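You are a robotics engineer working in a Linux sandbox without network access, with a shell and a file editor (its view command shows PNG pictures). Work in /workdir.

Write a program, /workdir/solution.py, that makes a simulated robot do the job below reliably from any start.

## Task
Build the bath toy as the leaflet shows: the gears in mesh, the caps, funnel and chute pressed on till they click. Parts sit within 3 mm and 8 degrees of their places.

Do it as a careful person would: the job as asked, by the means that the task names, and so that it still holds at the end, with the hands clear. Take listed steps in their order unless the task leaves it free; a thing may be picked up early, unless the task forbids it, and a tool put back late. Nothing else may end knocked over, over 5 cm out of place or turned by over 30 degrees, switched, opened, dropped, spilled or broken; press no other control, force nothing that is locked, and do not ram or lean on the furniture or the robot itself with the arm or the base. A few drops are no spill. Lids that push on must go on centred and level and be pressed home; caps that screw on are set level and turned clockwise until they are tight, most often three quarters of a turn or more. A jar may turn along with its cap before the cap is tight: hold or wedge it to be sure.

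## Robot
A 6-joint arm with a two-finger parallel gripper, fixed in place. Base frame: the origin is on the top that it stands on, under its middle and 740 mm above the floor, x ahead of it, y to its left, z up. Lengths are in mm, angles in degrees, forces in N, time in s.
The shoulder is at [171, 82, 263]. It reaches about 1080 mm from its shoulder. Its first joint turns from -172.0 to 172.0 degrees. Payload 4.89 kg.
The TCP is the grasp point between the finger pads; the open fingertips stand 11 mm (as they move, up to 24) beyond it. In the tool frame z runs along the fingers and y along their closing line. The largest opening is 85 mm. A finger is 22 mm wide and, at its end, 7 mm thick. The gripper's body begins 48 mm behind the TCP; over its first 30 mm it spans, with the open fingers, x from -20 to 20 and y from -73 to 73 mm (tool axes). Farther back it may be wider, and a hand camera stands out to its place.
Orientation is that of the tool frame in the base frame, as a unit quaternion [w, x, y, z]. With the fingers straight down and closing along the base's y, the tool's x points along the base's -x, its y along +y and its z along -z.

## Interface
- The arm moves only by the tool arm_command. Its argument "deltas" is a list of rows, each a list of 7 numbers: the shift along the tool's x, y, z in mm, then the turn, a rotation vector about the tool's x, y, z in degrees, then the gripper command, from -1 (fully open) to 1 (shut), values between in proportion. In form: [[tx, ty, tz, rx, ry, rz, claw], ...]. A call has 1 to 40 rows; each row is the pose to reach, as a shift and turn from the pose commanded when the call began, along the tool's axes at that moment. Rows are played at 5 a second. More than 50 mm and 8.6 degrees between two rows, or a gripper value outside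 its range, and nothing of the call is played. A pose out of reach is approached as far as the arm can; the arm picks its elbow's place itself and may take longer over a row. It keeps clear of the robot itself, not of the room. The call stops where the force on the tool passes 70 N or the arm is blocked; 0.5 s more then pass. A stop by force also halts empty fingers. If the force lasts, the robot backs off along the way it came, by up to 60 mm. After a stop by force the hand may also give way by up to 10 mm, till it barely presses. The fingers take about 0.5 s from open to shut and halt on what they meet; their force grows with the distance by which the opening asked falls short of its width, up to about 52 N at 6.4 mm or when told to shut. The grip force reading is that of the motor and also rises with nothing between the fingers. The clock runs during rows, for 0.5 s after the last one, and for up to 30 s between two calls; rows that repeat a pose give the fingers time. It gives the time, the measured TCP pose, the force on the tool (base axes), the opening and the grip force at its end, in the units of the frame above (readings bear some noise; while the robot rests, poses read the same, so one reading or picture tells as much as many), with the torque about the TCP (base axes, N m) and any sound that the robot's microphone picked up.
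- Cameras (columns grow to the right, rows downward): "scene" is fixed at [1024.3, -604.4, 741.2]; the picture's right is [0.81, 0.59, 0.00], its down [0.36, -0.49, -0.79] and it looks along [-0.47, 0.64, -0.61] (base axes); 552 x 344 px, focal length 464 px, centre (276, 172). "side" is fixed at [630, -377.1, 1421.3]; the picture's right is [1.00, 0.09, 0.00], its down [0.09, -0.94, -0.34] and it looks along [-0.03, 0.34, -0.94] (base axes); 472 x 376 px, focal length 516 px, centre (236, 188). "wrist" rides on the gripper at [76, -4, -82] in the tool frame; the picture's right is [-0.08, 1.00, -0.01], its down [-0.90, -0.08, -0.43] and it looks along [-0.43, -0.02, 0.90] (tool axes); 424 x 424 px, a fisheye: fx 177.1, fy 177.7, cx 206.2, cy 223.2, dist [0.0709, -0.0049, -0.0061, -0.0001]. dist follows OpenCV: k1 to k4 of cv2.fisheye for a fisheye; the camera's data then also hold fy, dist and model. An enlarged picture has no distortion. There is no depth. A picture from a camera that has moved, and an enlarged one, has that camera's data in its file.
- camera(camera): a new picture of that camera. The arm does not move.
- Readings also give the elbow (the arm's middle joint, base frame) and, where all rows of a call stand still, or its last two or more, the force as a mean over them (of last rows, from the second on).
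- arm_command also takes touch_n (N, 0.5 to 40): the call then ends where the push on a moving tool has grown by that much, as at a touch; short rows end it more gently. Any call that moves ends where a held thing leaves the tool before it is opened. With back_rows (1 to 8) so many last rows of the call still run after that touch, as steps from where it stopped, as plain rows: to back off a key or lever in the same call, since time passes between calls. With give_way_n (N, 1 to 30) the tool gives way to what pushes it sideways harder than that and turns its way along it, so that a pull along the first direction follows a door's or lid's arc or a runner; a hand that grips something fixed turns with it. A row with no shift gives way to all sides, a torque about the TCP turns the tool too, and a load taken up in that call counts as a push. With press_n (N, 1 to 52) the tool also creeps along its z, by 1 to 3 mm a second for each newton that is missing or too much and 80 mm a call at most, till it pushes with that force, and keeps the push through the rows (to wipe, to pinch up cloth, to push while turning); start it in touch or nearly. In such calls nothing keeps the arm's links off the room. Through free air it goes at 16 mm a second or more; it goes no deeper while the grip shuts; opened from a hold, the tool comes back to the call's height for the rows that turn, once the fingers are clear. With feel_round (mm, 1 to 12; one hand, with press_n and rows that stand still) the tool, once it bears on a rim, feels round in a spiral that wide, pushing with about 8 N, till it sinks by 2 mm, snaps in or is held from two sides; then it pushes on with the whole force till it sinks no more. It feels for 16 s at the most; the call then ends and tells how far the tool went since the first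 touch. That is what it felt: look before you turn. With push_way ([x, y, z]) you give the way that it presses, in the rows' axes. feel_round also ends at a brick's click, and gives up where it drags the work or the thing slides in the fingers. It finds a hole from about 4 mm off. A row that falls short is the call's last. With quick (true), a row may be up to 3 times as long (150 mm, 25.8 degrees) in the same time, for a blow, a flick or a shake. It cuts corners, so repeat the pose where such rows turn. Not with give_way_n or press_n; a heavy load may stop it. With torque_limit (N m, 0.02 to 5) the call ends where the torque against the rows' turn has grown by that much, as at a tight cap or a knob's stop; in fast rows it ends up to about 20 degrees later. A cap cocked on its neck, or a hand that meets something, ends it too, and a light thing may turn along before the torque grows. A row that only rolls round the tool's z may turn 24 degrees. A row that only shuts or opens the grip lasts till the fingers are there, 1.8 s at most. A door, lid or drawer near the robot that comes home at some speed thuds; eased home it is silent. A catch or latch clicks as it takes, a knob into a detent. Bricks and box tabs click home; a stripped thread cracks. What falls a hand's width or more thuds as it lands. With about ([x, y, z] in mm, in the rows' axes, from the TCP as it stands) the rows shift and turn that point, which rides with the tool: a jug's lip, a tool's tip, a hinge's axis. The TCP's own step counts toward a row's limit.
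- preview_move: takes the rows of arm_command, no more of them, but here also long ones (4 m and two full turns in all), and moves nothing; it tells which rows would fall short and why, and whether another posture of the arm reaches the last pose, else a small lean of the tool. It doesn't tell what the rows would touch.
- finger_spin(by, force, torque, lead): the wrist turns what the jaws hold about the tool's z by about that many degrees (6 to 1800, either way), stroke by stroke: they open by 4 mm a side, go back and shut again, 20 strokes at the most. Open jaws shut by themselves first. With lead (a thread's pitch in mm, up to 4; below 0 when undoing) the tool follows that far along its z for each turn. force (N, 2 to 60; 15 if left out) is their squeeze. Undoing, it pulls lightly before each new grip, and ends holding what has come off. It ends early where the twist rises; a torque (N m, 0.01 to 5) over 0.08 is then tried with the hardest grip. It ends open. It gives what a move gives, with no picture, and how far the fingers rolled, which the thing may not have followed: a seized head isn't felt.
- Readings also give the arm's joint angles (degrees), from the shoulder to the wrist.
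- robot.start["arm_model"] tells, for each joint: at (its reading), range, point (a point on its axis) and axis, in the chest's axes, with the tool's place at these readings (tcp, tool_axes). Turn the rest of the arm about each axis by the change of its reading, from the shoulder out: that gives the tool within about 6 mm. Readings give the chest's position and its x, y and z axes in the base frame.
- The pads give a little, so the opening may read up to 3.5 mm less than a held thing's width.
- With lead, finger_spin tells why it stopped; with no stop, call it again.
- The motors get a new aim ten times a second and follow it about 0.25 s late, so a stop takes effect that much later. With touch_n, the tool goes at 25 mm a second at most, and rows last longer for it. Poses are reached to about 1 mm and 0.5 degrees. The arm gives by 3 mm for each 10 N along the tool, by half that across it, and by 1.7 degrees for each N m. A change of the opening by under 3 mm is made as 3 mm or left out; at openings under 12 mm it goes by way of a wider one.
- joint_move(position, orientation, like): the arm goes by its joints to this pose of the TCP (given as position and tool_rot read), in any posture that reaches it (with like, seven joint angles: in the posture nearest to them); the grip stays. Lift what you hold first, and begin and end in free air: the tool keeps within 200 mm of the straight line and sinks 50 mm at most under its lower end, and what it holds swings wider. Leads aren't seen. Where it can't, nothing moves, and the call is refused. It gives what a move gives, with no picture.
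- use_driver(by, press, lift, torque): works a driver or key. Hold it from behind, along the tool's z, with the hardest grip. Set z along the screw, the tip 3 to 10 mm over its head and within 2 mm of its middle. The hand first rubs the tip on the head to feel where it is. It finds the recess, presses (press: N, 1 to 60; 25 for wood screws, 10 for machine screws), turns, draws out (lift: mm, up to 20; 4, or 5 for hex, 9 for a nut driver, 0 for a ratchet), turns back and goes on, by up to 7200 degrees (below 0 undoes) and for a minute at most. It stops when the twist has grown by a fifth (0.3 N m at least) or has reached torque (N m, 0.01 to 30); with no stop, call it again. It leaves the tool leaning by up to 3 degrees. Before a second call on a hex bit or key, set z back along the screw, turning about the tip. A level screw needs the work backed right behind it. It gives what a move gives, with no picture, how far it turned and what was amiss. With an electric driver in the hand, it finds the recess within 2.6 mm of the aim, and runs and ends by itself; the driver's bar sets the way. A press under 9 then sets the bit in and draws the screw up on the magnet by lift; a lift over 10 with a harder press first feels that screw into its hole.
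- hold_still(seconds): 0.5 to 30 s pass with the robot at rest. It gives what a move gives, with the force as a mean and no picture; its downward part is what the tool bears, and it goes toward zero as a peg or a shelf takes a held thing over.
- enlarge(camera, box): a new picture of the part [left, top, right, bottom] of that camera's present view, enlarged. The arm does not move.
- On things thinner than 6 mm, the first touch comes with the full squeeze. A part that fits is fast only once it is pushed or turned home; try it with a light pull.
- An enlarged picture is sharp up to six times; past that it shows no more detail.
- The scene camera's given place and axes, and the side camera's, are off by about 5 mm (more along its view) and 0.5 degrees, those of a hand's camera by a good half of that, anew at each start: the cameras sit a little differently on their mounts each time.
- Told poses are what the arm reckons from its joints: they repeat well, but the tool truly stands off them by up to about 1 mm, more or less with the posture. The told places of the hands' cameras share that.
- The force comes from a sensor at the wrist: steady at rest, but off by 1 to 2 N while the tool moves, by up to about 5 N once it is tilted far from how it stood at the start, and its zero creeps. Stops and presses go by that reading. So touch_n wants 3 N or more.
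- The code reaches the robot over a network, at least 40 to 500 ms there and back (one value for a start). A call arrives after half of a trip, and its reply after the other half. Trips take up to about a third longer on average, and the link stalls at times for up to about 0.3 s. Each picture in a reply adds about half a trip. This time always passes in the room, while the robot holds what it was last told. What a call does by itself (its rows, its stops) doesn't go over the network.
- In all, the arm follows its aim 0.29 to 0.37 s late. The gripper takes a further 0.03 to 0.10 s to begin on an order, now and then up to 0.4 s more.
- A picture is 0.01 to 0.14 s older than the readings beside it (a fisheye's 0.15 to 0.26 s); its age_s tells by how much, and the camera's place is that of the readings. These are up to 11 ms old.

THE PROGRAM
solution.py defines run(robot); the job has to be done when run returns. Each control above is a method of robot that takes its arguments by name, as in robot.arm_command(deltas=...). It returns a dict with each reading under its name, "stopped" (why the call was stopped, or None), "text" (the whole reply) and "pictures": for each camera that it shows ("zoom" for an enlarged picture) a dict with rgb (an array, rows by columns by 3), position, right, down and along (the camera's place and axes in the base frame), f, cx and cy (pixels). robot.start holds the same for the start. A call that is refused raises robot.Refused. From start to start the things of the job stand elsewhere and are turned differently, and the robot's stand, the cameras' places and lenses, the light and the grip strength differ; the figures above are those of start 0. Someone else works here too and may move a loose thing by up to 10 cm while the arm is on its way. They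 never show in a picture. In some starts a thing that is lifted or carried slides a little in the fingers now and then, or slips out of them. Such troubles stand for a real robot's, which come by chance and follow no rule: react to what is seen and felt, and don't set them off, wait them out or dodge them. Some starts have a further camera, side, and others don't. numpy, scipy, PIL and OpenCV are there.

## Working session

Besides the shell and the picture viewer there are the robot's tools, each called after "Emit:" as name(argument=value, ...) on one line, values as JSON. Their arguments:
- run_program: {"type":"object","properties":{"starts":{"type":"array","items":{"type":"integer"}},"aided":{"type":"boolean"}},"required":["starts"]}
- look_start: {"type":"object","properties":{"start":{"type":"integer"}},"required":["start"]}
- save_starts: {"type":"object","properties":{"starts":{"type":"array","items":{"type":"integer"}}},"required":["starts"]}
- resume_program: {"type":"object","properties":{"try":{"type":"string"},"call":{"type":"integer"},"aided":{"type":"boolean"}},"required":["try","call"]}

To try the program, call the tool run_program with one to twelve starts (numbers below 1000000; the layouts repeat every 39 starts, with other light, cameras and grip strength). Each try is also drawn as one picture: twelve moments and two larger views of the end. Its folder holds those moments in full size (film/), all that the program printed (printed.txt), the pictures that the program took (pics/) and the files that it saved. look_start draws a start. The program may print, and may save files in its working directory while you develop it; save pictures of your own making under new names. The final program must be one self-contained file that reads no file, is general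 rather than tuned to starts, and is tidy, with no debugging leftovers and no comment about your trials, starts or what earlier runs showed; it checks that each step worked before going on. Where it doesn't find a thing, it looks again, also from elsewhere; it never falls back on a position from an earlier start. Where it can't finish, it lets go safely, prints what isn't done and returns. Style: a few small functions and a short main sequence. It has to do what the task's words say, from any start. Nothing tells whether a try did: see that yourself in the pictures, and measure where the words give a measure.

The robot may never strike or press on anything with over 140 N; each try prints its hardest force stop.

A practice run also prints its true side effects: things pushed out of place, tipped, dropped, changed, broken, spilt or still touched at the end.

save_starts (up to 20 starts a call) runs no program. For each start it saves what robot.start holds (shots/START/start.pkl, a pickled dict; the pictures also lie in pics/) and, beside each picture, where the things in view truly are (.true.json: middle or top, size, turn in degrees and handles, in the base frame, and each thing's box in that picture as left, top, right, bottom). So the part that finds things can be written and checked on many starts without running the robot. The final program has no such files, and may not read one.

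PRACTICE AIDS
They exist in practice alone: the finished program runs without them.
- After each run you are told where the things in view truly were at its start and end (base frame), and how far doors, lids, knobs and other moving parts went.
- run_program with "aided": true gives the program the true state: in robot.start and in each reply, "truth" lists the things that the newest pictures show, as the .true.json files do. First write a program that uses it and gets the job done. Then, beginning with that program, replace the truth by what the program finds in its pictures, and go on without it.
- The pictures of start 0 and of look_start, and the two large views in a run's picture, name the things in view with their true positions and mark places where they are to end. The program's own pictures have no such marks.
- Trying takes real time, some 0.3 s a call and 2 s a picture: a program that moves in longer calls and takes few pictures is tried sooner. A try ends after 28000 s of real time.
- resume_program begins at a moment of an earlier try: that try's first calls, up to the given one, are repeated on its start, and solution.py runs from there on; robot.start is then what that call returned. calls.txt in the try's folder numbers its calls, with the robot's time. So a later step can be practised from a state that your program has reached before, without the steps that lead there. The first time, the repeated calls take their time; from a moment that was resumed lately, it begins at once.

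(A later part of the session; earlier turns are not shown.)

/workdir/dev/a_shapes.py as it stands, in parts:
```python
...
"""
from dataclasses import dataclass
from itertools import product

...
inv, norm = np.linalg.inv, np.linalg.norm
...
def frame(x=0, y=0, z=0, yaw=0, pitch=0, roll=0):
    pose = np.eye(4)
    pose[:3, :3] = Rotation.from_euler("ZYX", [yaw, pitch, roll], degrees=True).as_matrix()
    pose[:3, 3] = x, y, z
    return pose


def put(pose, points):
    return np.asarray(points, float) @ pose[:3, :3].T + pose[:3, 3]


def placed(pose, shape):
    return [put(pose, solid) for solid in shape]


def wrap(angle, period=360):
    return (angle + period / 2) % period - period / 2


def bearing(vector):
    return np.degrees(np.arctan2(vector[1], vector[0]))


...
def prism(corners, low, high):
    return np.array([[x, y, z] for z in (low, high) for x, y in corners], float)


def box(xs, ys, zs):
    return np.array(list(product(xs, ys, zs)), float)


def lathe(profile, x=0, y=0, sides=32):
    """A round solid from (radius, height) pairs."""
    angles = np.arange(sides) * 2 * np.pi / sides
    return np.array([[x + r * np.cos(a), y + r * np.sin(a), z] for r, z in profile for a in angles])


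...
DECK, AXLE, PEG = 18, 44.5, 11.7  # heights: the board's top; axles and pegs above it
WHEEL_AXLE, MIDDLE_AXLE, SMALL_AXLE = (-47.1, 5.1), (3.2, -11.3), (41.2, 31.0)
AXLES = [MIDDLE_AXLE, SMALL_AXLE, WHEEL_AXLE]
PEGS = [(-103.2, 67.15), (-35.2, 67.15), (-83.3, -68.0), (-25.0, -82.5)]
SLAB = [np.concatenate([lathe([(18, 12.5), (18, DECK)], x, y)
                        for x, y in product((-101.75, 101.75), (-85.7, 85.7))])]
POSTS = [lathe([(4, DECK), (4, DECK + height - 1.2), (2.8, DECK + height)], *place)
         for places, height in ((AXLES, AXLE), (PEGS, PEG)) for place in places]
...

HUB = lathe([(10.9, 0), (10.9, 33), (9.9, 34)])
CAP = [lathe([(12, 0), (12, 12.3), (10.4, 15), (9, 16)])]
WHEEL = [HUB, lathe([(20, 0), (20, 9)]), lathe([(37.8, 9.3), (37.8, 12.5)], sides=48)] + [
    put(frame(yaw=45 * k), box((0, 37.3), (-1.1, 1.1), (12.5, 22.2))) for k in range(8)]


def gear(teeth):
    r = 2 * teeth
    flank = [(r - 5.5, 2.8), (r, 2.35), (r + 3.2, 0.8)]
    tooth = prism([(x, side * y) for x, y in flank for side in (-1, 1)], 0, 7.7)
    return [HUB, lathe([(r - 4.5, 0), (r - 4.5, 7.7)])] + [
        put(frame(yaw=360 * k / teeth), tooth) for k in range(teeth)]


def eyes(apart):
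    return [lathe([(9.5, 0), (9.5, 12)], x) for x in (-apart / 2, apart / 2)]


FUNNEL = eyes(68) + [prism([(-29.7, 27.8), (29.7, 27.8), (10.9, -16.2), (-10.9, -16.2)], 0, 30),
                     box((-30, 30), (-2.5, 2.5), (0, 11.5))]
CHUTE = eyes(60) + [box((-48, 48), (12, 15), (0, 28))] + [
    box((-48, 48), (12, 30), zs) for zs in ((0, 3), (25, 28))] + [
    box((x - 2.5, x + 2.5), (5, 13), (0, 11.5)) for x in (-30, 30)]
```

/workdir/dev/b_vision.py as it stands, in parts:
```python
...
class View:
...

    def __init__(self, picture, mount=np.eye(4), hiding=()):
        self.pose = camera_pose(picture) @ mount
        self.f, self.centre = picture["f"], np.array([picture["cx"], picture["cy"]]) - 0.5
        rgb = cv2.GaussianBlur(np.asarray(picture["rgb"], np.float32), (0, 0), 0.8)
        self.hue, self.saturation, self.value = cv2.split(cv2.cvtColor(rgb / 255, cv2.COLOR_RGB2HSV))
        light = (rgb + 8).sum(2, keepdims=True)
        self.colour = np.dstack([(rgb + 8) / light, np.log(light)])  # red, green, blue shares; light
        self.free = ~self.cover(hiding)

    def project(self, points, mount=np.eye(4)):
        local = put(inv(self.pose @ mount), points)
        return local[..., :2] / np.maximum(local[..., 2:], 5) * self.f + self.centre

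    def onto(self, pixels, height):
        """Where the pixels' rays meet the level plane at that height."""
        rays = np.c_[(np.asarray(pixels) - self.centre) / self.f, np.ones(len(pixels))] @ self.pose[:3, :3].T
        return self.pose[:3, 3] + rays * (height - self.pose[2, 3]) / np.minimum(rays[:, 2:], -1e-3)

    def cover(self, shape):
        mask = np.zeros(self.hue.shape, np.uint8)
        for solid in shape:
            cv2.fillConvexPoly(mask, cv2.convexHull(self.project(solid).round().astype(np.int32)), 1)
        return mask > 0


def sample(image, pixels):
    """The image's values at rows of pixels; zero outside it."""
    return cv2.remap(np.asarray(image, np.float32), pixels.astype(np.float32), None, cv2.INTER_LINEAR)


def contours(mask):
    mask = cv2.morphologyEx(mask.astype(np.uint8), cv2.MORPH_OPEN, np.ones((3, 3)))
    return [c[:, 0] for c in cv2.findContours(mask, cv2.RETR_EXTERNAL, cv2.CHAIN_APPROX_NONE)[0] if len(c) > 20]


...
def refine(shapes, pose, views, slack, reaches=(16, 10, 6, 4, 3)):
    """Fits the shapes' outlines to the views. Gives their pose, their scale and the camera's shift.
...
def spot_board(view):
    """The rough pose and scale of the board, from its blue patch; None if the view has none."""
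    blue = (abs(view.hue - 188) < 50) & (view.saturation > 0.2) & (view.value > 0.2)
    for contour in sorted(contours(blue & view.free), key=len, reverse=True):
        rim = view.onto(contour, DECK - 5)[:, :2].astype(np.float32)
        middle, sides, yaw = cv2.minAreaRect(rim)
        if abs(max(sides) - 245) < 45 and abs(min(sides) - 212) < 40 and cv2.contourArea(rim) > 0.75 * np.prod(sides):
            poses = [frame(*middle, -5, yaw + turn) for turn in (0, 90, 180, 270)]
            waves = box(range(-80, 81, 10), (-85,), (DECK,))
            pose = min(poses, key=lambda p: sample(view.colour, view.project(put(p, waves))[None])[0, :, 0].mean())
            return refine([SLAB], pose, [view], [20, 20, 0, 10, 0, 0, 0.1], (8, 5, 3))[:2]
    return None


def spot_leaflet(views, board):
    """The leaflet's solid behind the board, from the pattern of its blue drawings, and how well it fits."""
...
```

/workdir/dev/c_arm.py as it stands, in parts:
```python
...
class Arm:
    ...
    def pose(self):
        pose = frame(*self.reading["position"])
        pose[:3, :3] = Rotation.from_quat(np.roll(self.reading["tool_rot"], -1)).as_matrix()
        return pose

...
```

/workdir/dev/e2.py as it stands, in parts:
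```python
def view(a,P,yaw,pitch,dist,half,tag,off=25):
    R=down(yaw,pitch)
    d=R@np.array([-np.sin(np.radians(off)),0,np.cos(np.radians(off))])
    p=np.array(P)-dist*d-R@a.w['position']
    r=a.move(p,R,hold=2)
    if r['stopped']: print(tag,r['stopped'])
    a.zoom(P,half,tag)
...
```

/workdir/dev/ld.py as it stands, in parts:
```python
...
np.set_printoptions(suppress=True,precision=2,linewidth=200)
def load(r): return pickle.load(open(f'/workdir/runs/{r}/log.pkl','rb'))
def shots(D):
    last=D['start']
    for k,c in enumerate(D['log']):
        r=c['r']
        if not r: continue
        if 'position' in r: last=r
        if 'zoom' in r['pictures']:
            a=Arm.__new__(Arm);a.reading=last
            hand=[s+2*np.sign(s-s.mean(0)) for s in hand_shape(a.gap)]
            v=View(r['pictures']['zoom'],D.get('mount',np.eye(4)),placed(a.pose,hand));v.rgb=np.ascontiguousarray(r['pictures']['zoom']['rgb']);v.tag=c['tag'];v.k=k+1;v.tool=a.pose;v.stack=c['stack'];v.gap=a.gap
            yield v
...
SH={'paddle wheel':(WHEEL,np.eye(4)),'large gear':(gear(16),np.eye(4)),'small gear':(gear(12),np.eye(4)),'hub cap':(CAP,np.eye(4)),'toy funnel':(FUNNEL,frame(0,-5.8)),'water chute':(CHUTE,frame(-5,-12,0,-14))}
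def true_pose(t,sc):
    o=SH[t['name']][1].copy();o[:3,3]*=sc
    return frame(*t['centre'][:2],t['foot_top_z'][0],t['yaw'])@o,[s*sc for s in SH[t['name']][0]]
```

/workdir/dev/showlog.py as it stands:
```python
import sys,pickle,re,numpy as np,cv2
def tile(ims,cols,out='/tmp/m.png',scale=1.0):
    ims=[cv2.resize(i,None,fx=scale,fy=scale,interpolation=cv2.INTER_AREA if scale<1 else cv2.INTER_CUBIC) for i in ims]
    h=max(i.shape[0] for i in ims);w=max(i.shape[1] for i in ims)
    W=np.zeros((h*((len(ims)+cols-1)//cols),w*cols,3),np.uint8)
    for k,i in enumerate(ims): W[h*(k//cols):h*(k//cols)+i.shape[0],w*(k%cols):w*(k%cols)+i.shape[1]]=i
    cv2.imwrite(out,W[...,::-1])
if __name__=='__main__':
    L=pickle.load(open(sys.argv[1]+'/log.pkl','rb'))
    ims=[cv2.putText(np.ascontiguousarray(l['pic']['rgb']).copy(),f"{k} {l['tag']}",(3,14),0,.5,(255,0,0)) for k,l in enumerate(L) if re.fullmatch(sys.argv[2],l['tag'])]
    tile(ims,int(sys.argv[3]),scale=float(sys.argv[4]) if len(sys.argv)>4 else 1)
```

View /tmp/m.png

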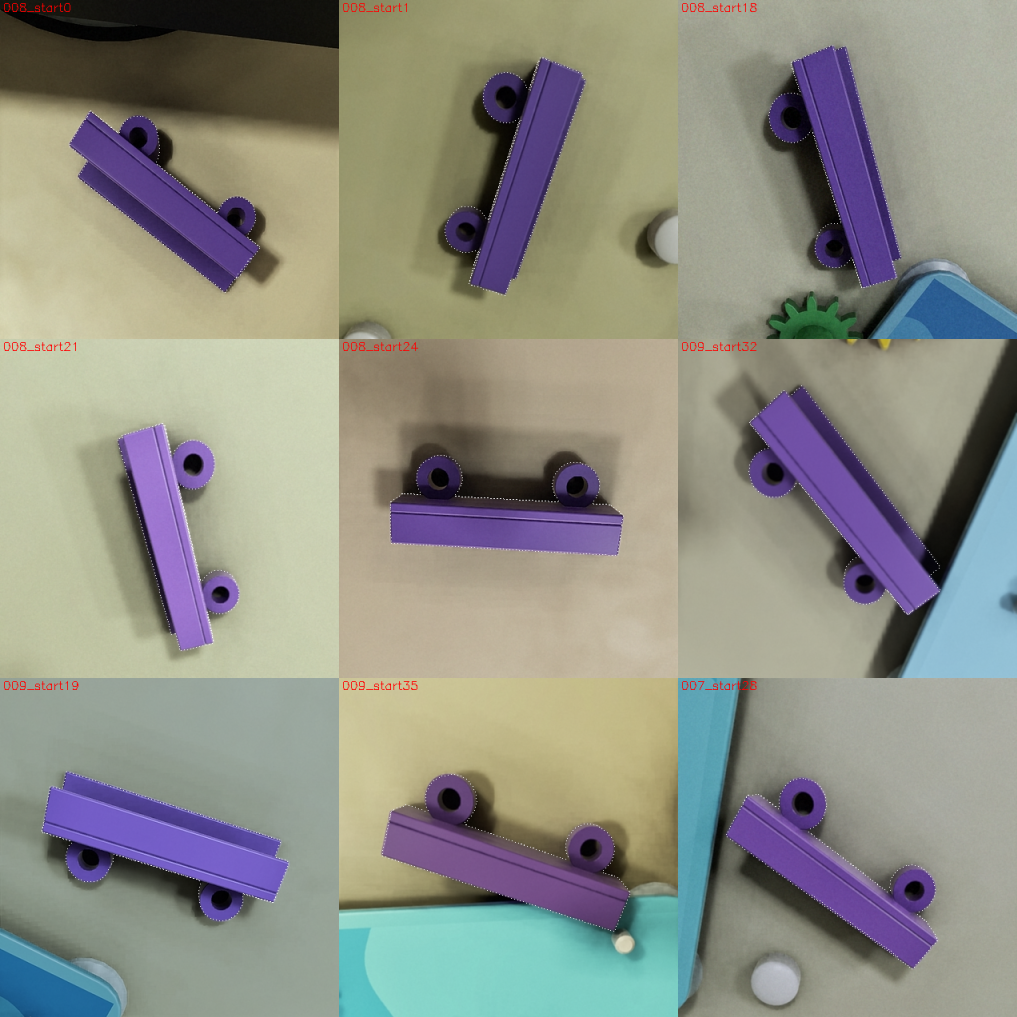

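```bash
cd /workdir && python3 - <<'E'
s=open('dev/a_shapes.py').read()
i=s.index('CHUTE = eyes(60)')
s=s[:i]+'''CHUTE = eyes(60) + [box((-47.8, 47.8), (8.1, y), zs) for y, zs in ((11, (0, 28)), (30, (0, 3)), (25.1, (26, 28)))]
'''
open('dev/a_shapes.py','w').write(s)
E
cat > /tmp/t.py <<'E'
exec(open('/workdir/dev/ld.py').read())
ims=[]
for r in ['008_start0','008_start1','008_start18','008_start21','008_start24','009_start32','009_start19','009_start35','007_start28']:
    D=load(r);vs=list(shots(D));sc=D['scale']
    tips=put(D['board'],np.array([(*a,DECK+AXLE) for a in AXLES]+[(*a,DECK+PEG) for a in PEGS])*sc)
    c=np.concatenate([sample(v.rgb*v.free[...,None],v.project(tips)[None])[0] for v in vs if v.tag=='cal']);c=c[c.min(1)>20]
    w=np.median(c/c.mean(1,keepdims=True),0)
    print(r,'white',w,np.median(c.mean(1)),(c/c.mean(1,keepdims=True)).std(0).round(3))
    st={}
    for v in vs:
        if not(v.tag.startswith('near') or v.tag=='survey'): continue
        rgb=cv2.GaussianBlur(v.rgb.astype(np.float32),(0,0),.8)/w.astype(np.float32)
        hsv=cv2.cvtColor(rgb/255,cv2.COLOR_RGB2HSV)
        if v.tag=='survey' and len([i for i in ims if i[0]==r])<1 or v.tag=='wide hub cap': ims.append((r,np.clip(rgb,0,255).astype(np.uint8)))
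        for t in D['things']:
            if t['name']=='leaflet':continue
            p,sh=true_pose(t,sc);m=v.cover(placed(p,sh))&v.free
            if norm(np.array(t['centre'])-v.pose[:3,3])>520: continue
            e=cv2.erode(m.astype(np.uint8),np.ones((7,7)))>0
            if e.sum()<100: continue
            x=hsv[e];x[:,0]=wrap(x[:,0]-140)+140
            st.setdefault(t['name'],[]).append(x[np.random.choice(len(x),100)])
            if t['name']=='hub cap':
                ring=(cv2.dilate(m.astype(np.uint8),np.ones((31,31)))>0)&~(cv2.dilate(m.astype(np.uint8),np.ones((7,7)))>0)
                x=hsv[ring];st.setdefault('table',[]).append(x[np.random.choice(len(x),100)])
    for k in sorted(st):
        x=np.concatenate(st[k]);print('   %-13s'%k,np.percentile(x[:,0],[3,50,97]).round(),np.percentile(x[:,1],[3,25,50,75,97]),np.percentile(x[:,2],[3,50,97]))
tile([i[1] for i in ims],3,scale=.8)
E
python3 /tmp/t.py
```

```text
008_start0 white [1.01 1.05 0.95] 149.30469 [0.01 0.01 0.01]
   hub cap       [-31.  79. 310.] [0.   0.   0.01 0.01 0.03] [0.59 0.72 0.84]
   large gear    [ 41.  47. 190.] [0.36 0.65 0.76 0.81 0.94] [0.32 0.59 0.68]
   paddle wheel  [1. 7. 9.] [0.78 0.88 0.92 0.97 0.99] [0.13 0.42 0.61]
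   small gear    [112. 123. 125.] [0.43 0.51 0.55 0.64 0.85] [0.08 0.43 0.59]
   table         [34. 38. 40.] [0.17 0.2  0.22 0.26 0.38] [0.3  0.64 0.73]
   toy funnel    [15. 32. 34.] [0.72 0.76 0.8  0.82 0.96] [0.19 0.67 0.72]
   water chute   [255. 260. 264.] [0.49 0.58 0.59 0.6  0.77] [0.02 0.46 0.56]
008_start1 white [1.   1.01 0.99] 203.99234 [0.01 0.01 0.01]
   hub cap       [ 22.  52. 245.] [0.   0.01 0.02 0.05 0.15] [0.45 0.69 0.8 ]
   large gear    [35. 41. 44.] [0.62 0.69 0.7  0.74 0.85] [0.31 0.64 0.74]
   paddle wheel  [0. 2. 3.] [0.73 0.78 0.8  0.85 0.97] [0.15 0.51 0.76]
   small gear    [107. 113. 115.] [0.56 0.59 0.62 0.65 0.8 ] [0.1  0.33 0.42]
   table         [51. 54. 56.] [0.21 0.26 0.28 0.29 0.44] [0.22 0.59 0.69]
   toy funnel    [ 5. 19. 20.] [0.58 0.63 0.66 0.68 0.86] [0.06 0.62 0.68]
   water chute   [253. 259. 268.] [0.23 0.48 0.53 0.61 0.79] [0.07 0.43 0.64]
008_start18 white [0.96 1.   1.04] 173.27573 [0. 0. 0.]
   hub cap       [-28.  62. 309.] [0.   0.01 0.01 0.01 0.13] [0.48 0.69 0.78]
   large gear    [42. 48. 51.] [0.45 0.58 0.69 0.72 0.88] [0.3  0.69 0.82]
   paddle wheel  [1. 4. 6.] [0.66 0.72 0.75 0.83 0.91] [0.17 0.4  0.61]
   small gear    [118. 129. 135.] [0.37 0.49 0.55 0.6  0.77] [0.11 0.35 0.55]
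   table         [ 45.  50. 210.] [0.1  0.16 0.18 0.19 0.59] [0.22 0.63 0.75]
   toy funnel    [ 7. 22. 23.] [0.72 0.76 0.78 0.79 0.96] [0.18 0.79 0.85]
   water chute   [256. 262. 267.] [0.43 0.5  0.55 0.57 0.76] [0.05 0.44 0.55]
008_start21 white [1. 1. 1.] 253.78256 [0.01 0.02 0.02]
   hub cap       [ 83.  96. 102.] [0.08 0.09 0.1  0.11 0.15] [0.66 0.86 0.96]
   large gear    [39. 45. 49.] [0.74 0.79 0.8  0.82 0.92] [0.47 0.92 1.  ]
   paddle wheel  [-3.  0.  2.] [0.59 0.65 0.68 0.72 0.87] [0.18 0.51 0.8 ]
   small gear    [106. 113. 115.] [0.54 0.66 0.71 0.77 0.93] [0.22 0.53 0.78]
   table         [56. 64. 68.] [0.17 0.18 0.19 0.2  0.27] [0.24 0.6  0.7 ]
   toy funnel    [21. 37. 55.] [0.16 0.76 0.78 0.79 0.94] [0.19 0.98 1.  ]
   water chute   [259. 265. 268.] [0.26 0.41 0.43 0.45 0.76] [0.06 0.76 0.83]
008_start24 white [1.03 1.01 0.96] 214.7168 [0.01 0.   0.01]
   hub cap       [-18.  89. 292.] [0.   0.01 0.01 0.02 0.15] [0.38 0.75 0.89]
   large gear    [35. 40. 44.] [0.33 0.76 0.82 0.85 0.96] [0.24 0.68 0.75]
   paddle wheel  [2. 5. 7.] [0.56 0.68 0.76 0.85 0.94] [0.1  0.45 0.68]
   small gear    [107. 114. 117.] [0.6  0.66 0.7  0.8  0.96] [0.11 0.36 0.54]
   table         [33. 36. 42.] [0.12 0.15 0.16 0.17 0.31] [0.21 0.65 0.79]
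   toy funnel    [15. 30. 31.] [0.78 0.83 0.86 0.88 0.99] [0.17 0.75 0.79]
   water chute   [251. 259. 277.] [0.24 0.49 0.54 0.58 0.73] [0.04 0.56 0.69]
009_start32 white [0.98 1.03 0.99] 206.21713 [0.   0.   0.01]
   hub cap       [  4.  51. 258.] [0.   0.   0.01 0.02 0.11] [0.46 0.76 0.88]
   large gear    [44. 47. 49.] [0.74 0.76 0.78 0.81 0.87] [0.23 0.62 0.71]
   paddle wheel  [-13. -10.  -9.] [0.49 0.66 0.75 0.84 0.99] [0.12 0.52 0.76]
   small gear    [114. 125. 126.] [0.53 0.56 0.57 0.6  0.73] [0.12 0.42 0.54]
   table         [33. 35. 39.] [0.09 0.11 0.13 0.14 0.26] [0.19 0.62 0.75]
   toy funnel    [ 4. 23. 24.] [0.55 0.59 0.62 0.64 0.83] [0.15 0.82 0.89]
   water chute   [262. 264. 273.] [0.35 0.53 0.54 0.59 0.7 ] [0.14 0.47 0.69]
009_start19 white [0.92 1.02 1.06] 167.42383 [0.   0.   0.01]
   hub cap       [-21. 168. 298.] [0.   0.   0.01 0.01 0.09] [0.45 0.72 0.8 ]
   large gear    [47. 51. 53.] [0.73 0.79 0.82 0.85 0.93] [0.37 0.7  0.77]
   paddle wheel  [-7. -5. -3.] [0.56 0.75 0.82 0.87 0.97] [0.15 0.6  0.85]
   small gear    [118. 132. 133.] [0.53 0.6  0.62 0.65 0.73] [0.15 0.46 0.58]
   table         [ 45.  47. 192.] [0.13 0.16 0.17 0.2  0.44] [0.14 0.55 0.64]
   toy funnel    [15. 34. 35.] [0.56 0.71 0.75 0.76 0.99] [0.13 0.81 0.89]
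   water chute   [251. 261. 263.] [0.43 0.49 0.5  0.52 0.77] [0.04 0.71 0.75]
009_start35 white [1.04 1.03 0.93] 213.82112 [0.01 0.   0.01]
   hub cap       [ 57.  92. 207.] [0.01 0.01 0.02 0.03 0.14] [0.51 0.79 0.91]
   large gear    [51. 58. 59.] [0.64 0.67 0.69 0.73 0.89] [0.29 0.63 0.69]
   paddle wheel  [2. 7. 8.] [0.75 0.8  0.85 0.94 0.99] [0.09 0.44 0.61]
   small gear    [123. 134. 136.] [0.42 0.53 0.56 0.59 0.78] [0.11 0.4  0.54]
   table         [47. 50. 52.] [0.16 0.2  0.24 0.29 0.46] [0.25 0.64 0.76]
   toy funnel    [18. 34. 35.] [0.18 0.69 0.72 0.74 0.92] [0.21 0.77 0.84]
   water chute   [ -9. 270. 304.] [0.2  0.41 0.45 0.5  0.79] [0.02 0.38 0.59]
007_start28 white [0.98 1.   1.02] 181.66586 [0.01 0.01 0.01]
   hub cap       [ -6.  92. 300.] [0.   0.01 0.01 0.03 0.09] [0.34 0.63 0.74]
   large gear    [46. 53. 56.] [0.68 0.72 0.75 0.8  0.96] [0.35 0.67 0.76]
   paddle wheel  [-0.  2.  8.] [0.62 0.74 0.83 0.89 0.97] [0.12 0.4  0.57]
   small gear    [123. 132. 188.] [0.49 0.55 0.6  0.68 0.86] [0.11 0.35 0.6 ]
   table         [51. 56. 62.] [0.11 0.13 0.14 0.17 0.29] [0.18 0.51 0.6 ]
   toy funnel    [26. 35. 36.] [0.73 0.84 0.86 0.88 0.98] [0.2  0.71 0.73]
   water chute   [263. 268. 275.] [0.34 0.48 0.52 0.56 0.81] [0.05 0.53 0.6 ]
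```

View /tmp/m.png

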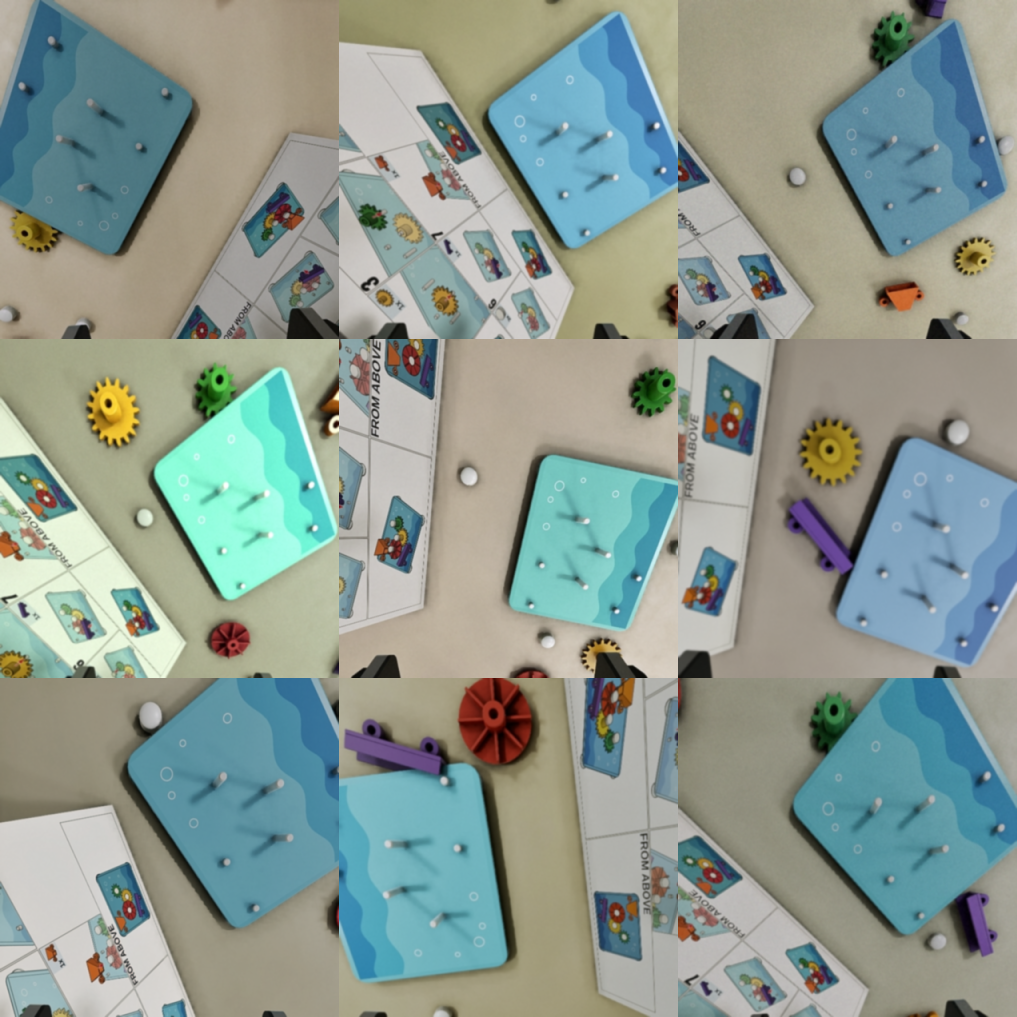

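```bash
cd /workdir && python3 - <<'E'
s=open('dev/a_shapes.py').read()
s=s.replace("from dataclasses import dataclass\n","from dataclasses import dataclass, replace\n")
s=s.replace('''def wrap(angle''','''def scaled(shape, scale):
    return [solid * scale for solid in shape]


def wrap(angle''')
s=s[:s.index("HUB = lathe")]+'''HUB = lathe([(10.9, 0), (10.9, 33), (9.9, 34)])


def gear(teeth):
    r = 2 * teeth
    flank = [(r - 5.5, 2.8), (r, 2.35), (r + 3.2, 0.8)]
    tooth = prism([(x, side * y) for x, y in flank for side in (-1, 1)], 0, 7.7)
    return [HUB, lathe([(r - 4.5, 0), (r - 4.5, 7.7)])] + [
        put(frame(yaw=360 * k / teeth), tooth) for k in range(teeth)]


def paddle_wheel():
    paddle = box((0, 37.3), (-1.1, 1.1), (12.5, 22.2))
    return [HUB, lathe([(20, 0), (20, 9)]), lathe([(37.8, 9.3), (37.8, 12.5)], sides=48)] + [
        put(frame(yaw=45 * k), paddle) for k in range(8)]


def eyes(apart):
    return [lathe([(9.5, 0), (9.5, 12)], x) for x in (-apart / 2, apart / 2)]


def chute():
    plates = (11, (0, 28)), (30, (0, 3)), (25.1, (26, 28))
    return eyes(60) + [box((-47.8, 47.8), (8.1, y), heights) for y, heights in plates]


def funnel():
    return eyes(68) + [prism([(-29.7, 27.8), (29.7, 27.8), (10.9, -16.2), (-10.9, -16.2)], 0, 30),
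                       box((-30, 30), (-2.5, 2.5), (0, 11.5))]


@dataclass(eq=False)
class Part:
    name: str
    shape: list
    hues: tuple  # the range of its hue; empty for white
    symmetry: float  # the turn after which it looks the same
    grips: list  # y of the grip's middle, height of the fingertips, width; the best first
    bore: float  # how far its post goes into it
    teeth: int = 0
    push: tuple = ()  # where fingertips press it home: y, height, their opening
    pose: np.ndarray = None

    def sized(self, scale):
        return replace(self, shape=scaled(self.shape, scale), grips=np.multiply(self.grips, scale),
                       bore=self.bore * scale, push=np.multiply(self.push, scale))

    def at(self, pose):
        return replace(self, pose=pose)

    def moved(self, motion):
        return self.at(motion @ self.pose)

    @property
    def solids(self):
        return placed(self.pose, self.shape)

    @property
    def corners(self):
        return put(self.pose, np.concatenate(self.shape))

    @property
    def middle(self):
        corners = np.concatenate(self.shape)
        return put(self.pose, (corners.min(0) + corners.max(0)) / 2)

    @property
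    def radius(self):
        return norm(self.corners - self.middle, axis=1).max()


LARGE_GEAR = Part("large gear", gear(16), (30, 75), 22.5, [(0, 13, 21.8), (0, 21, 21.8)], AXLE, teeth=16)
SMALL_GEAR = Part("small gear", gear(12), (85, 150), 30, [(0, 13, 21.8), (0, 21, 21.8)], AXLE, teeth=12)
WHEEL = Part("paddle wheel", paddle_wheel(), (-25, 16), 45, [(0, 24.5, 21.8)], AXLE, teeth=10)
CAP = Part("cap", [lathe([(12, 0), (12, 12.3), (10.4, 15), (9, 16)])], (), 7.5, [(0, 3.5, 24)], 9.5, push=(0, 16, 0))
CHUTE = Part("chute", chute(), (240, 310), 360, [(16.6, 7, 17), (16.6, 21, 17)], PEG, push=(-6, 12, 53))
FUNNEL = Part("funnel", funnel(), (2, 50), 360, [(5.8, 7, 44), (5.8, 21, 44)], PEG, push=(0, 30, 0))

# The parts in the leaflet's order, each with its seat on the board: x, y, z and turn.
STEPS = [(LARGE_GEAR, *MIDDLE_AXLE, DECK, 0), (SMALL_GEAR, *SMALL_AXLE, DECK, 0), (WHEEL, *WHEEL_AXLE, DECK, 0),
         *[(CAP, *axle, DECK + 35, 0) for axle in AXLES],
         (CHUTE, -54.15, -75.25, DECK, -14), (FUNNEL, -69.2, 67.15, DECK, 0)]
'''
open('dev/a_shapes.py','w').write(s)

s=open('dev/b_vision.py').read()
s=s.replace('''    def __init__(self, picture, mount=np.eye(4), hiding=()):''','''    def __init__(self, picture, mount=np.eye(4), white=(1, 1, 1), hiding=()):''')
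s=s.replace('''(0, 0), 0.8)
''','''(0, 0), 0.8) / np.float32(white)
''')
s=s.replace('''            poses = [frame(*middle, -5, yaw + turn) for turn in (0, 90, 180, 270)]
            waves = box(range(-80, 81, 10), (-85,), (DECK,))
''','''            poses = [frame(*middle, -5, yaw + turn) for turn in (0, 90, 180, 270)]
            size = sum(sides) / 455
            waves = box(range(-80, 81, 10), (-85,), (DECK,)) * size
''')
s=s.replace('''            return refine([SLAB], pose, [view], [20, 20, 0, 10, 0, 0, 0.1], (8, 5, 3))[:2]
''','''            pose, scale, _ = refine([scaled(SLAB, size)], pose, [view], [20, 20, 0, 10, 0, 0, 0.1], (10, 7, 5, 3))
            return pose, size * scale
''')
s+='''

def coloured(view, part):
    """The pixels that have the part's colour."""
    if not part.hues:
        return (view.saturation < 0.065) & (view.value > 0.25) & view.free
    low, high = part.hues
    vivid = view.saturation > (0.25 if low > 200 else 0.42 if low > 80 else 0.52)
    return ((view.hue - low) % 360 < high - low) & vivid & (view.value > 0.07) & view.free


class Patch:
    """A part's pixels in a view, for trying silhouettes on. It may go on behind the solids `over` it."""

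    def __init__(self, view, mask, over, radius):
        self.view, self.shrink = view, min(1, 40 / radius)
        votes = np.where(mask, 1.0, -1.0 * (view.free & ~view.cover(over))).astype(np.float32)
        votes = cv2.resize(votes - 0.1 * (votes == 0), None, fx=self.shrink, fy=self.shrink, interpolation=cv2.INTER_AREA)
        self.votes, self.area = np.pad(np.float32(votes), 80), max(votes[votes > 0].sum(), 1)

    def match(self, part):
        """How well the part's silhouette fits (1 at best) if shifted a little, and its middle's pixel then."""
        def pixels(points):
            return (self.view.project(points) + 0.5) * self.shrink - 0.5

        middle, stencil = pixels(part.middle), np.zeros((97, 97), np.float32)
        for solid in part.solids:
            cv2.fillConvexPoly(stencil, cv2.convexHull(np.int32((pixels(solid) - middle + 48) * 16)), 1, shift=4)
        x, y = np.clip(middle.round().astype(int), 0, np.array(self.votes.shape[::-1]) - 161)
        _, best, _, place = cv2.minMaxLoc(cv2.matchTemplate(self.votes[y:y + 161, x:x + 161], stencil, cv2.TM_CCORR))
        return best / self.area, (np.add(place, (x, y)) - 31.5) / self.shrink - 0.5


def spot_parts(view, kinds, level, over):
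    """The parts in a wide view, taken to stand upright on the height that `level` gives for a place."""
    found = []
    for kind in kinds:
        for contour in contours(cv2.morphologyEx(np.uint8(coloured(view, kind)), cv2.MORPH_CLOSE, np.ones((3, 3)))):
            part = kind.at(frame(z=level(view.onto([contour.mean(0)], DECK)[0])))
            rim = view.onto(contour, part.middle[2])
            radius = part.radius * view.f / put(inv(view.pose), rim.mean(0))[2]
            if not 0.55 < cv2.minEnclosingCircle(contour)[1] / radius < 1.5:
                continue
            mask = cv2.fillPoly(np.zeros(view.hue.shape, np.uint8), [contour], 1) > 0
            patch, fits = Patch(view, mask, over, radius), []
            for yaw in np.arange(0, kind.symmetry, 7.5):
                trial = part.moved(frame(yaw=yaw))
                score, pixel = patch.match(trial.moved(frame(*rim.mean(0) - trial.middle)))
                fits.append((score, trial.moved(frame(*view.onto([pixel], trial.middle[2])[0] - trial.middle))))
            found.append(max(fits, key=lambda fit: fit[0]))
    return found
'''
open('dev/b_vision.py','w').write(s)

s=open('dev/ld.py').read()
s=s[:s.index('SH={')]+'''SH={'paddle wheel':(WHEEL,np.eye(4)),'large gear':(LARGE_GEAR,np.eye(4)),'small gear':(SMALL_GEAR,np.eye(4)),'hub cap':(CAP,np.eye(4)),'toy funnel':(FUNNEL,frame(0,-5.8)),'water chute':(CHUTE,frame(-4.7,-12,0,-14))}
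def true_part(t,sc):
    o=SH[t['name']][1].copy();o[:3,3]*=sc
    return SH[t['name']][0].sized(sc).at(frame(*t['centre'][:2],t['foot_top_z'][0],t['yaw'])@o)
OLD=['008_start0','008_start1','008_start18','008_start21','008_start24','009_start32','009_start19','009_start35','007_start28']
'''
s=s.replace("D.get('mount',np.eye(4)),placed","D.get('mount',np.eye(4)),D.get('white',(1,1,1)),placed")
open('dev/ld.py','w').write(s)
E
cat > /tmp/t.py <<'E'
exec(open('/workdir/dev/ld.py').read())
def white_of(views,posts):
    c=np.concatenate([v.colour[(cv2.erode(np.uint8(v.cover(posts)),np.ones((7,7)))>0)&v.free&(v.value<0.95)] for v in views])
    return 3*np.median(c[c[:,3]>np.median(c[:,3]),:3],axis=0)
for r in OLD:
    D=load(r);sc=D['scale'];B=D['board']
    D['white']=white_of([v for v in shots(D) if v.tag=='cal'],placed(B,scaled(POSTS,sc)))
    vs=list(shots(D))
    print(r,D['white'])
    lv=[v for v in vs if v.tag=='leaf']
    if lv:
        lf,q=spot_leaflet(lv,B);print('  leaflet',q,abs(lf[0]-D['leaflet'][0]).max(0)); D['leaflet']=lf
    pickle.dump(D,open(f'/workdir/runs/{r}/log.pkl','wb'))
    T=[true_part(t,sc) for t in D['things'] if t['name']!='leaflet']
    kinds=[k.sized(sc) for k in (LARGE_GEAR,SMALL_GEAR,WHEEL,CAP,CHUTE,FUNNEL)]
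    res={i:[] for i in range(len(T))};false=[];t0=time.time()
    for v in vs:
        if v.tag!='survey':continue
        v.free&=~v.cover(D['leaflet'])
        for s,p in spot_parts(v,kinds,lambda p:B[2,3],placed(B,scaled(SLAB,sc))):
            d=[norm((p.middle-t.middle)[:2])+1000*(p.name!=t.name) for t in T];i=np.argmin(d)
            if d[i]<25: res[i].append('%.2f/%.0fmm/%.0f'%(s,d[i],wrap(bearing(p.pose[:,0])-bearing(T[i].pose[:,0]),p.symmetry)))
            else: false.append((v.k,p.name,round(float(s),2),put(inv(B),p.middle)[:2].round().tolist()))
    for i in res: print('  ',T[i].name,*res[i])
    print('   false',false,round(time.time()-t0,1))
E
python3 /tmp/t.py
```

```text
008_start0 [0.99 1.05 0.96]
  leaflet 0.540025972543171 [11.88  8.33  4.04]
   paddle wheel 0.97/1mm/-1 0.97/2mm/-1
   large gear 0.87/1mm/3 0.87/1mm/3 0.91/1mm/3 0.85/3mm/3
   small gear 0.78/2mm/-2 0.66/3mm/6
   cap 0.56/3mm/-4
   cap 0.64/13mm/2 0.44/2mm/2 0.46/3mm/2
   cap 0.66/1mm/-1
   funnel 0.91/2mm/-1 0.93/1mm/-1
   chute 0.97/1mm/1
   false [(31, 'funnel', 0.79, [133.0, -18.0]), (36, 'large gear', 0.34, [-261.0, 52.0]), (39, 'large gear', -0.37, [-242.0, 72.0]), (39, 'cap', 0.16, [-106.0, -90.0]), (39, 'cap', -3.89, [-497.0, -359.0]), (42, 'funnel', 0.81, [133.0, -21.0]), (45, 'cap', 0.18, [106.0, -93.0]), (45, 'funnel', 0.72, [371.0, 43.0]), (45, 'funnel', 0.82, [143.0, -23.0]), (48, 'funnel', 0.69, [371.0, 43.0])] 0.6
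008_start1 [0.99 1.02 1.  ]
  leaflet 0.5551401114442851 [21.2   5.94  5.39]
   paddle wheel 0.96/2mm/-1
   large gear 0.87/1mm/4 0.88/1mm/-3
   small gear 0.86/0mm/-2
   cap 0.12/2mm/-1 0.07/11mm/-1
   cap 0.31/7mm/2 -0.13/2mm/2 0.79/11mm/2
   cap -0.32/3mm/2 -0.02/3mm/2
   funnel 0.75/2mm/7 0.88/1mm/-0 0.92/3mm/-0
   chute 0.98/1mm/-0 0.84/1mm/-0 0.46/1mm/-0
   false [(37, 'funnel', 0.69, [-408.0, 21.0]), (40, 'cap', 0.3, [-102.0, -87.0]), (40, 'funnel', 0.69, [-410.0, 13.0]), (43, 'funnel', 0.08, [-45.0, -158.0])] 0.7
008_start18 [0.96 1.   1.04]
  leaflet 0.5766721070423066 [ 7.96  9.09 11.44]
   paddle wheel 0.95/1mm/-0
   large gear 0.05/11mm/6 0.62/6mm/6 0.89/2mm/-2 0.81/2mm/-2
   small gear 0.79/2mm/-4 0.79/2mm/4 0.80/6mm/-12
   cap 0.62/0mm/-2 0.63/4mm/-2
   cap 0.74/1mm/-2 0.80/4mm/-2
   cap 0.78/2mm/-1 0.21/1mm/-1
   funnel 0.90/1mm/-0 0.93/3mm/-0 0.75/3mm/-0
   chute 0.94/2mm/2 0.73/4mm/2
   false [(32, 'paddle wheel', -6.79, [-120.0, 90.0]), (32, 'funnel', 0.06, [-177.0, -11.0]), (37, 'funnel', 0.69, [-353.0, 180.0]), (37, 'funnel', 0.72, [-175.0, -18.0]), (40, 'cap', 0.32, [-98.0, -86.0]), (40, 'funnel', 0.68, [-189.0, -26.0]), (43, 'funnel', 0.7, [-179.0, -23.0]), (49, 'small gear', -0.1, [81.0, -18.0])] 0.7
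008_start21 [0.93 1.1  0.97]
  leaflet 0.5613286976172555 [8.55 3.18 6.2 ]
   paddle wheel 0.91/1mm/4 0.96/1mm/-12 0.94/3mm/-4
   large gear 0.91/1mm/2 0.88/1mm/2
   small gear 0.89/1mm/1 0.90/1mm/1 0.85/4mm/1 0.86/3mm/1
   cap
   cap
   cap
   funnel 0.85/1mm/-4
   chute 0.88/1mm/2 0.89/2mm/2
   false [(32, 'funnel', 0.68, [190.0, 102.0]), (37, 'cap', 0.08, [-104.0, 81.0]), (43, 'cap', 0.32, [48.0, 45.0]), (46, 'cap', -1.01, [435.0, -445.0]), (49, 'funnel', 0.67, [191.0, 103.0])] 0.5
008_start24 [1.02 1.02 0.96]
  leaflet 0.5218784737266076 [ 9.09 17.19 11.18]
   paddle wheel 0.94/3mm/-17 0.93/1mm/-2 0.97/0mm/-2
   large gear 0.87/1mm/4 0.87/0mm/4
   small gear 0.88/0mm/-4 0.86/1mm/4
   cap 0.35/1mm/-3 0.56/3mm/-3 0.88/8mm/-3
   cap 0.84/1mm/-2
   cap 0.71/1mm/-2
   funnel 0.94/1mm/-2
   chute 0.91/1mm/-4 0.88/1mm/4
   false [(32, 'cap', -0.04, [105.0, 251.0]), (32, 'funnel', 0.74, [-249.0, 34.0]), (37, 'large gear', -0.73, [-346.0, 104.0]), (37, 'funnel', 0.65, [-250.0, 22.0]), (40, 'funnel', 0.67, [-248.0, 21.0]), (40, 'funnel', 0.67, [-159.0, -76.0]), (43, 'cap', 0.38, [47.0, 54.0]), (43, 'funnel', 0.67, [-159.0, -75.0]), (46, 'cap', 0.07, [96.0, -86.0])] 0.6
009_start32 [0.98 1.03 0.99]
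  leaflet 0.4382771856102988 [4.61 5.26 2.45]
   paddle wheel 0.63/2mm/4 0.98/1mm/4
   large gear 0.91/1mm/-2 0.84/3mm/6
   small gear 0.83/2mm/2
   cap 0.77/1mm/-3
   cap 0.89/0mm/0 0.96/8mm/0
   cap 0.73/3mm/1 0.91/6mm/1
   funnel 0.87/2mm/-2 0.88/2mm/-2
   chute 0.93/0mm/2
   false [(32, 'funnel', 0.61, [70.0, 188.0]), (37, 'cap', -0.0, [-115.0, 92.0]), (40, 'cap', -0.0, [-510.0, -401.0]), (40, 'cap', -0.31, [-579.0, -276.0]), (43, 'cap', -1.95, [21.0, -358.0]), (43, 'cap', 0.78, [51.0, 61.0]), (46, 'paddle wheel', -4.84, [105.0, -183.0]), (46, 'cap', -0.03, [276.0, -344.0]), (46, 'cap', 0.53, [521.0, -393.0]), (46, 'cap', 0.69, [114.0, -94.0]), (49, 'funnel', 0.85, [76.0, 169.0])] 0.4
009_start19 [0.92 1.02 1.06]
  leaflet 0.5505673120199507 [17.77 24.2  17.58]
   paddle wheel 0.91/2mm/-1 0.99/0mm/-1 0.97/2mm/14
   large gear 0.89/2mm/3 0.87/1mm/-4
   small gear 0.83/1mm/-3
   cap 0.75/1mm/-1 0.66/8mm/-1
   cap 0.88/1mm/1
   cap 0.82/1mm/-3 0.66/1mm/-3
   funnel 0.91/3mm/-2 0.93/1mm/-2
   chute 0.93/2mm/2
   false [(40, 'large gear', 0.4, [-320.0, -89.0]), (46, 'funnel', 0.34, [298.0, 106.0]), (49, 'funnel', -0.56, [302.0, 75.0])] 0.4
009_start35 [1.03 1.03 0.94]
  leaflet 0.3832554880415803 [24.57 28.76 12.75]
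   paddle wheel 0.99/0mm/-2 0.96/1mm/-2
   large gear 0.80/2mm/-4 0.87/1mm/-4
   small gear 0.85/2mm/0 0.84/2mm/0 0.70/3mm/0
   cap 0.76/1mm/0
   cap 0.88/11mm/0 0.83/3mm/0 0.40/3mm/0
   cap 0.79/7mm/-4 0.45/2mm/-4
   funnel 0.92/2mm/-0 0.94/2mm/-0
   chute 0.88/1mm/0
   false [(31, 'funnel', 0.64, [-157.0, 136.0]), (36, 'funnel', 0.65, [-158.0, 133.0]), (39, 'large gear', 0.36, [-182.0, -175.0]), (39, 'cap', 0.48, [-111.0, -93.0]), (42, 'large gear', 0.54, [-211.0, -169.0]), (42, 'cap', 0.26, [-61.0, 29.0])] 0.4
007_start28 [0.97 1.   1.03]
  leaflet 0.5679324286951722 [9.72 4.76 4.27]
   paddle wheel 0.95/3mm/-2 0.98/2mm/-18
   large gear 0.89/2mm/-4 0.82/1mm/-4
   small gear 0.86/1mm/-3 0.82/3mm/-3 0.80/5mm/4 0.85/3mm/-3
   cap 0.56/1mm/-3 0.87/2mm/-3 0.81/11mm/-3
   cap 0.21/1mm/-1 0.62/5mm/-1
   cap 0.45/1mm/0
   funnel 0.93/2mm/-2
   chute 0.73/1mm/3 0.92/2mm/3 0.95/4mm/3
   false [(26, 'large gear', 0.57, [-296.0, 214.0]), (29, 'cap', 0.12, [-527.0, -362.0]), (29, 'cap', -0.36, [-552.0, -348.0]), (29, 'cap', 0.04, [-231.0, -333.0]), (29, 'cap', -0.92, [-213.0, -346.0]), (29, 'cap', 0.35, [-114.0, -100.0]), (32, 'cap', -0.07, [-264.0, -369.0]), (32, 'cap', -1.51, [-87.0, -362.0]), (32, 'cap', -2.62, [-54.0, -357.0]), (32, 'cap', -2.56, [25.0, -332.0]), (32, 'cap', 0.55, [22.0, -363.0]), (35, 'funnel', 0.01, [354.0, 165.0]), (38, 'funnel', 0.35, [333.0, 148.0])] 0.5
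```

```bash
cd /workdir && cat > /tmp/t.py <<'E'
exec(open('/workdir/dev/ld.py').read())
ims=[]
for r in OLD:
    D=load(r);sc=D['scale'];B=D['board']
    T=[true_part(t,sc) for t in D['things'] if t['name']=='hub cap'];row=[]
    for v in shots(D):
        if v.tag!='survey':continue
        for t in T:
            u=v.project(t.middle)
            if (u>30).all() and (u<394).all():
                c=lambda im:cv2.resize(cv2.getRectSubPix(im,(60,60),tuple(u)),None,fx=2.5,fy=2.5,interpolation=0)
                row+=[c(np.uint8(np.clip(v.rgb/D['white'],0,255))),c(cv2.applyColorMap(np.uint8(np.clip(v.saturation/0.3,0,1)*255),cv2.COLORMAP_JET)[...,::-1].copy())]
    ims+=(row+[row[0]*0]*8)[:8]
tile(ims,8)
E
python3 /tmp/t.py
```

```text
(no output)
```

View /tmp/m.png

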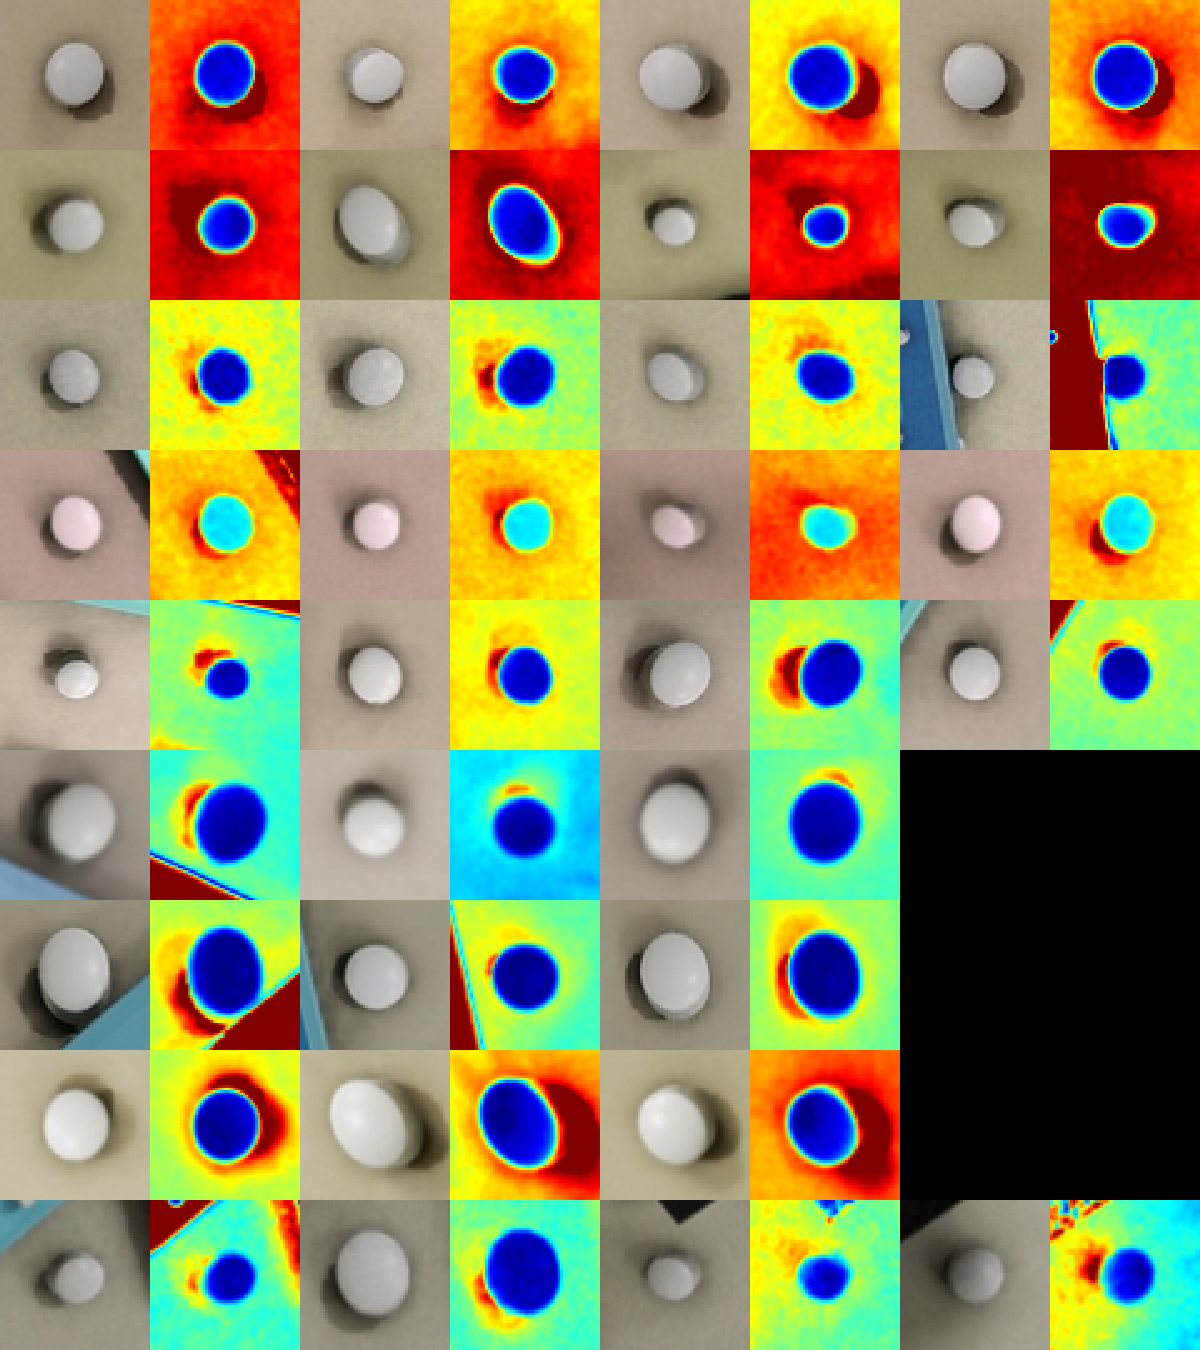

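```bash
cd /workdir && cat > /tmp/t.py <<'E'
exec(open('/workdir/dev/ld.py').read())
np.set_printoptions(precision=3)
for r in OLD:
    D=load(r);sc=D['scale'];B=D['board'];D['white']=(1,1,1)
    vs=list(shots(D))
    T=[true_part(t,sc) for t in D['things'] if t['name']=='hub cap']
    tips=put(B,np.array([(*a,DECK+AXLE) for a in AXLES]+[(*a,DECK+PEG) for a in PEGS])*sc)
    def col(vs,P):
        c=np.concatenate([sample(np.dstack([v.colour,v.free*(v.value<.96)]),v.project(P)[None])[0] if 0 else np.c_[sample(v.colour,v.project(P)[None])[0],sample(v.free*(v.value<.96),v.project(P)[None])[0]] for v in vs]);c=c[c[:,4]>.99]
        return 3*np.median(c[:,:3],0),len(c)
    cap=col([v for v in vs if v.tag=='survey'],np.array([put(t.pose,[0,0,16]) for t in T]))[0]
    tip,n=col([v for v in vs if v.tag=='cal'],tips)
    v=[v for v in vs if v.tag=='leaf'][0]
    m=v.cover([D['leaflet'][0][:4]])&v.free&(v.value<.96)
    paper=3*np.median(v.colour[m][:,:3],0)
    tab=3*np.median(np.concatenate([v.colour[::9,::9,:3].reshape(-1,3) for v in vs if v.tag=='survey']),0)
    print(r,cap,'tip',tip-cap,n,'paper',paper-cap,'table',tab-cap)
E
python3 /tmp/t.py
```

```text
008_start0 [1.007 1.042 0.951] tip [-0.002  0.     0.002] 56 paper [ 0.017  0.012 -0.025] table [ 0.078  0.015 -0.094]
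008_start1 [1.003 1.017 0.98 ] tip [-0.007 -0.004  0.011] 59 paper [ 0.016  0.003 -0.014] table [ 0.08   0.064 -0.139]
008_start18 [0.966 0.999 1.035] tip [-0.003  0.001  0.002] 60 paper [ 0.011  0.009 -0.018] table [ 0.055  0.035 -0.089]
008_start21 [0.99  1.054 0.956] tip [ 0.012  0.011 -0.023] 1 paper [ 0.016  0.007 -0.019] table [ 0.048  0.01  -0.057]
008_start24 [1.026 1.012 0.961] tip [ 0.001  0.001 -0.001] 54 paper [ 0.02   0.006 -0.023] table [ 0.068  0.009 -0.076]
009_start32 [0.985 1.031 0.985] tip [-0.002 -0.001  0.002] 57 paper [ 0.008  0.011 -0.017] table [ 0.049  0.006 -0.056]
009_start19 [0.919 1.02  1.06 ] tip [ 0.002  0.001 -0.001] 57 paper [ 0.013  0.006 -0.017] table [ 0.059  0.034 -0.09 ]
009_start35 [1.038 1.037 0.925] tip [ 0.001 -0.006  0.006] 55 paper [ 0.005  0.016 -0.008] table [ 0.071  0.037 -0.107]
007_start28 [0.98  0.998 1.02 ] tip [0.    0.002 0.   ] 40 paper [ 0.02   0.008 -0.022] table [ 0.038  0.035 -0.065]
```

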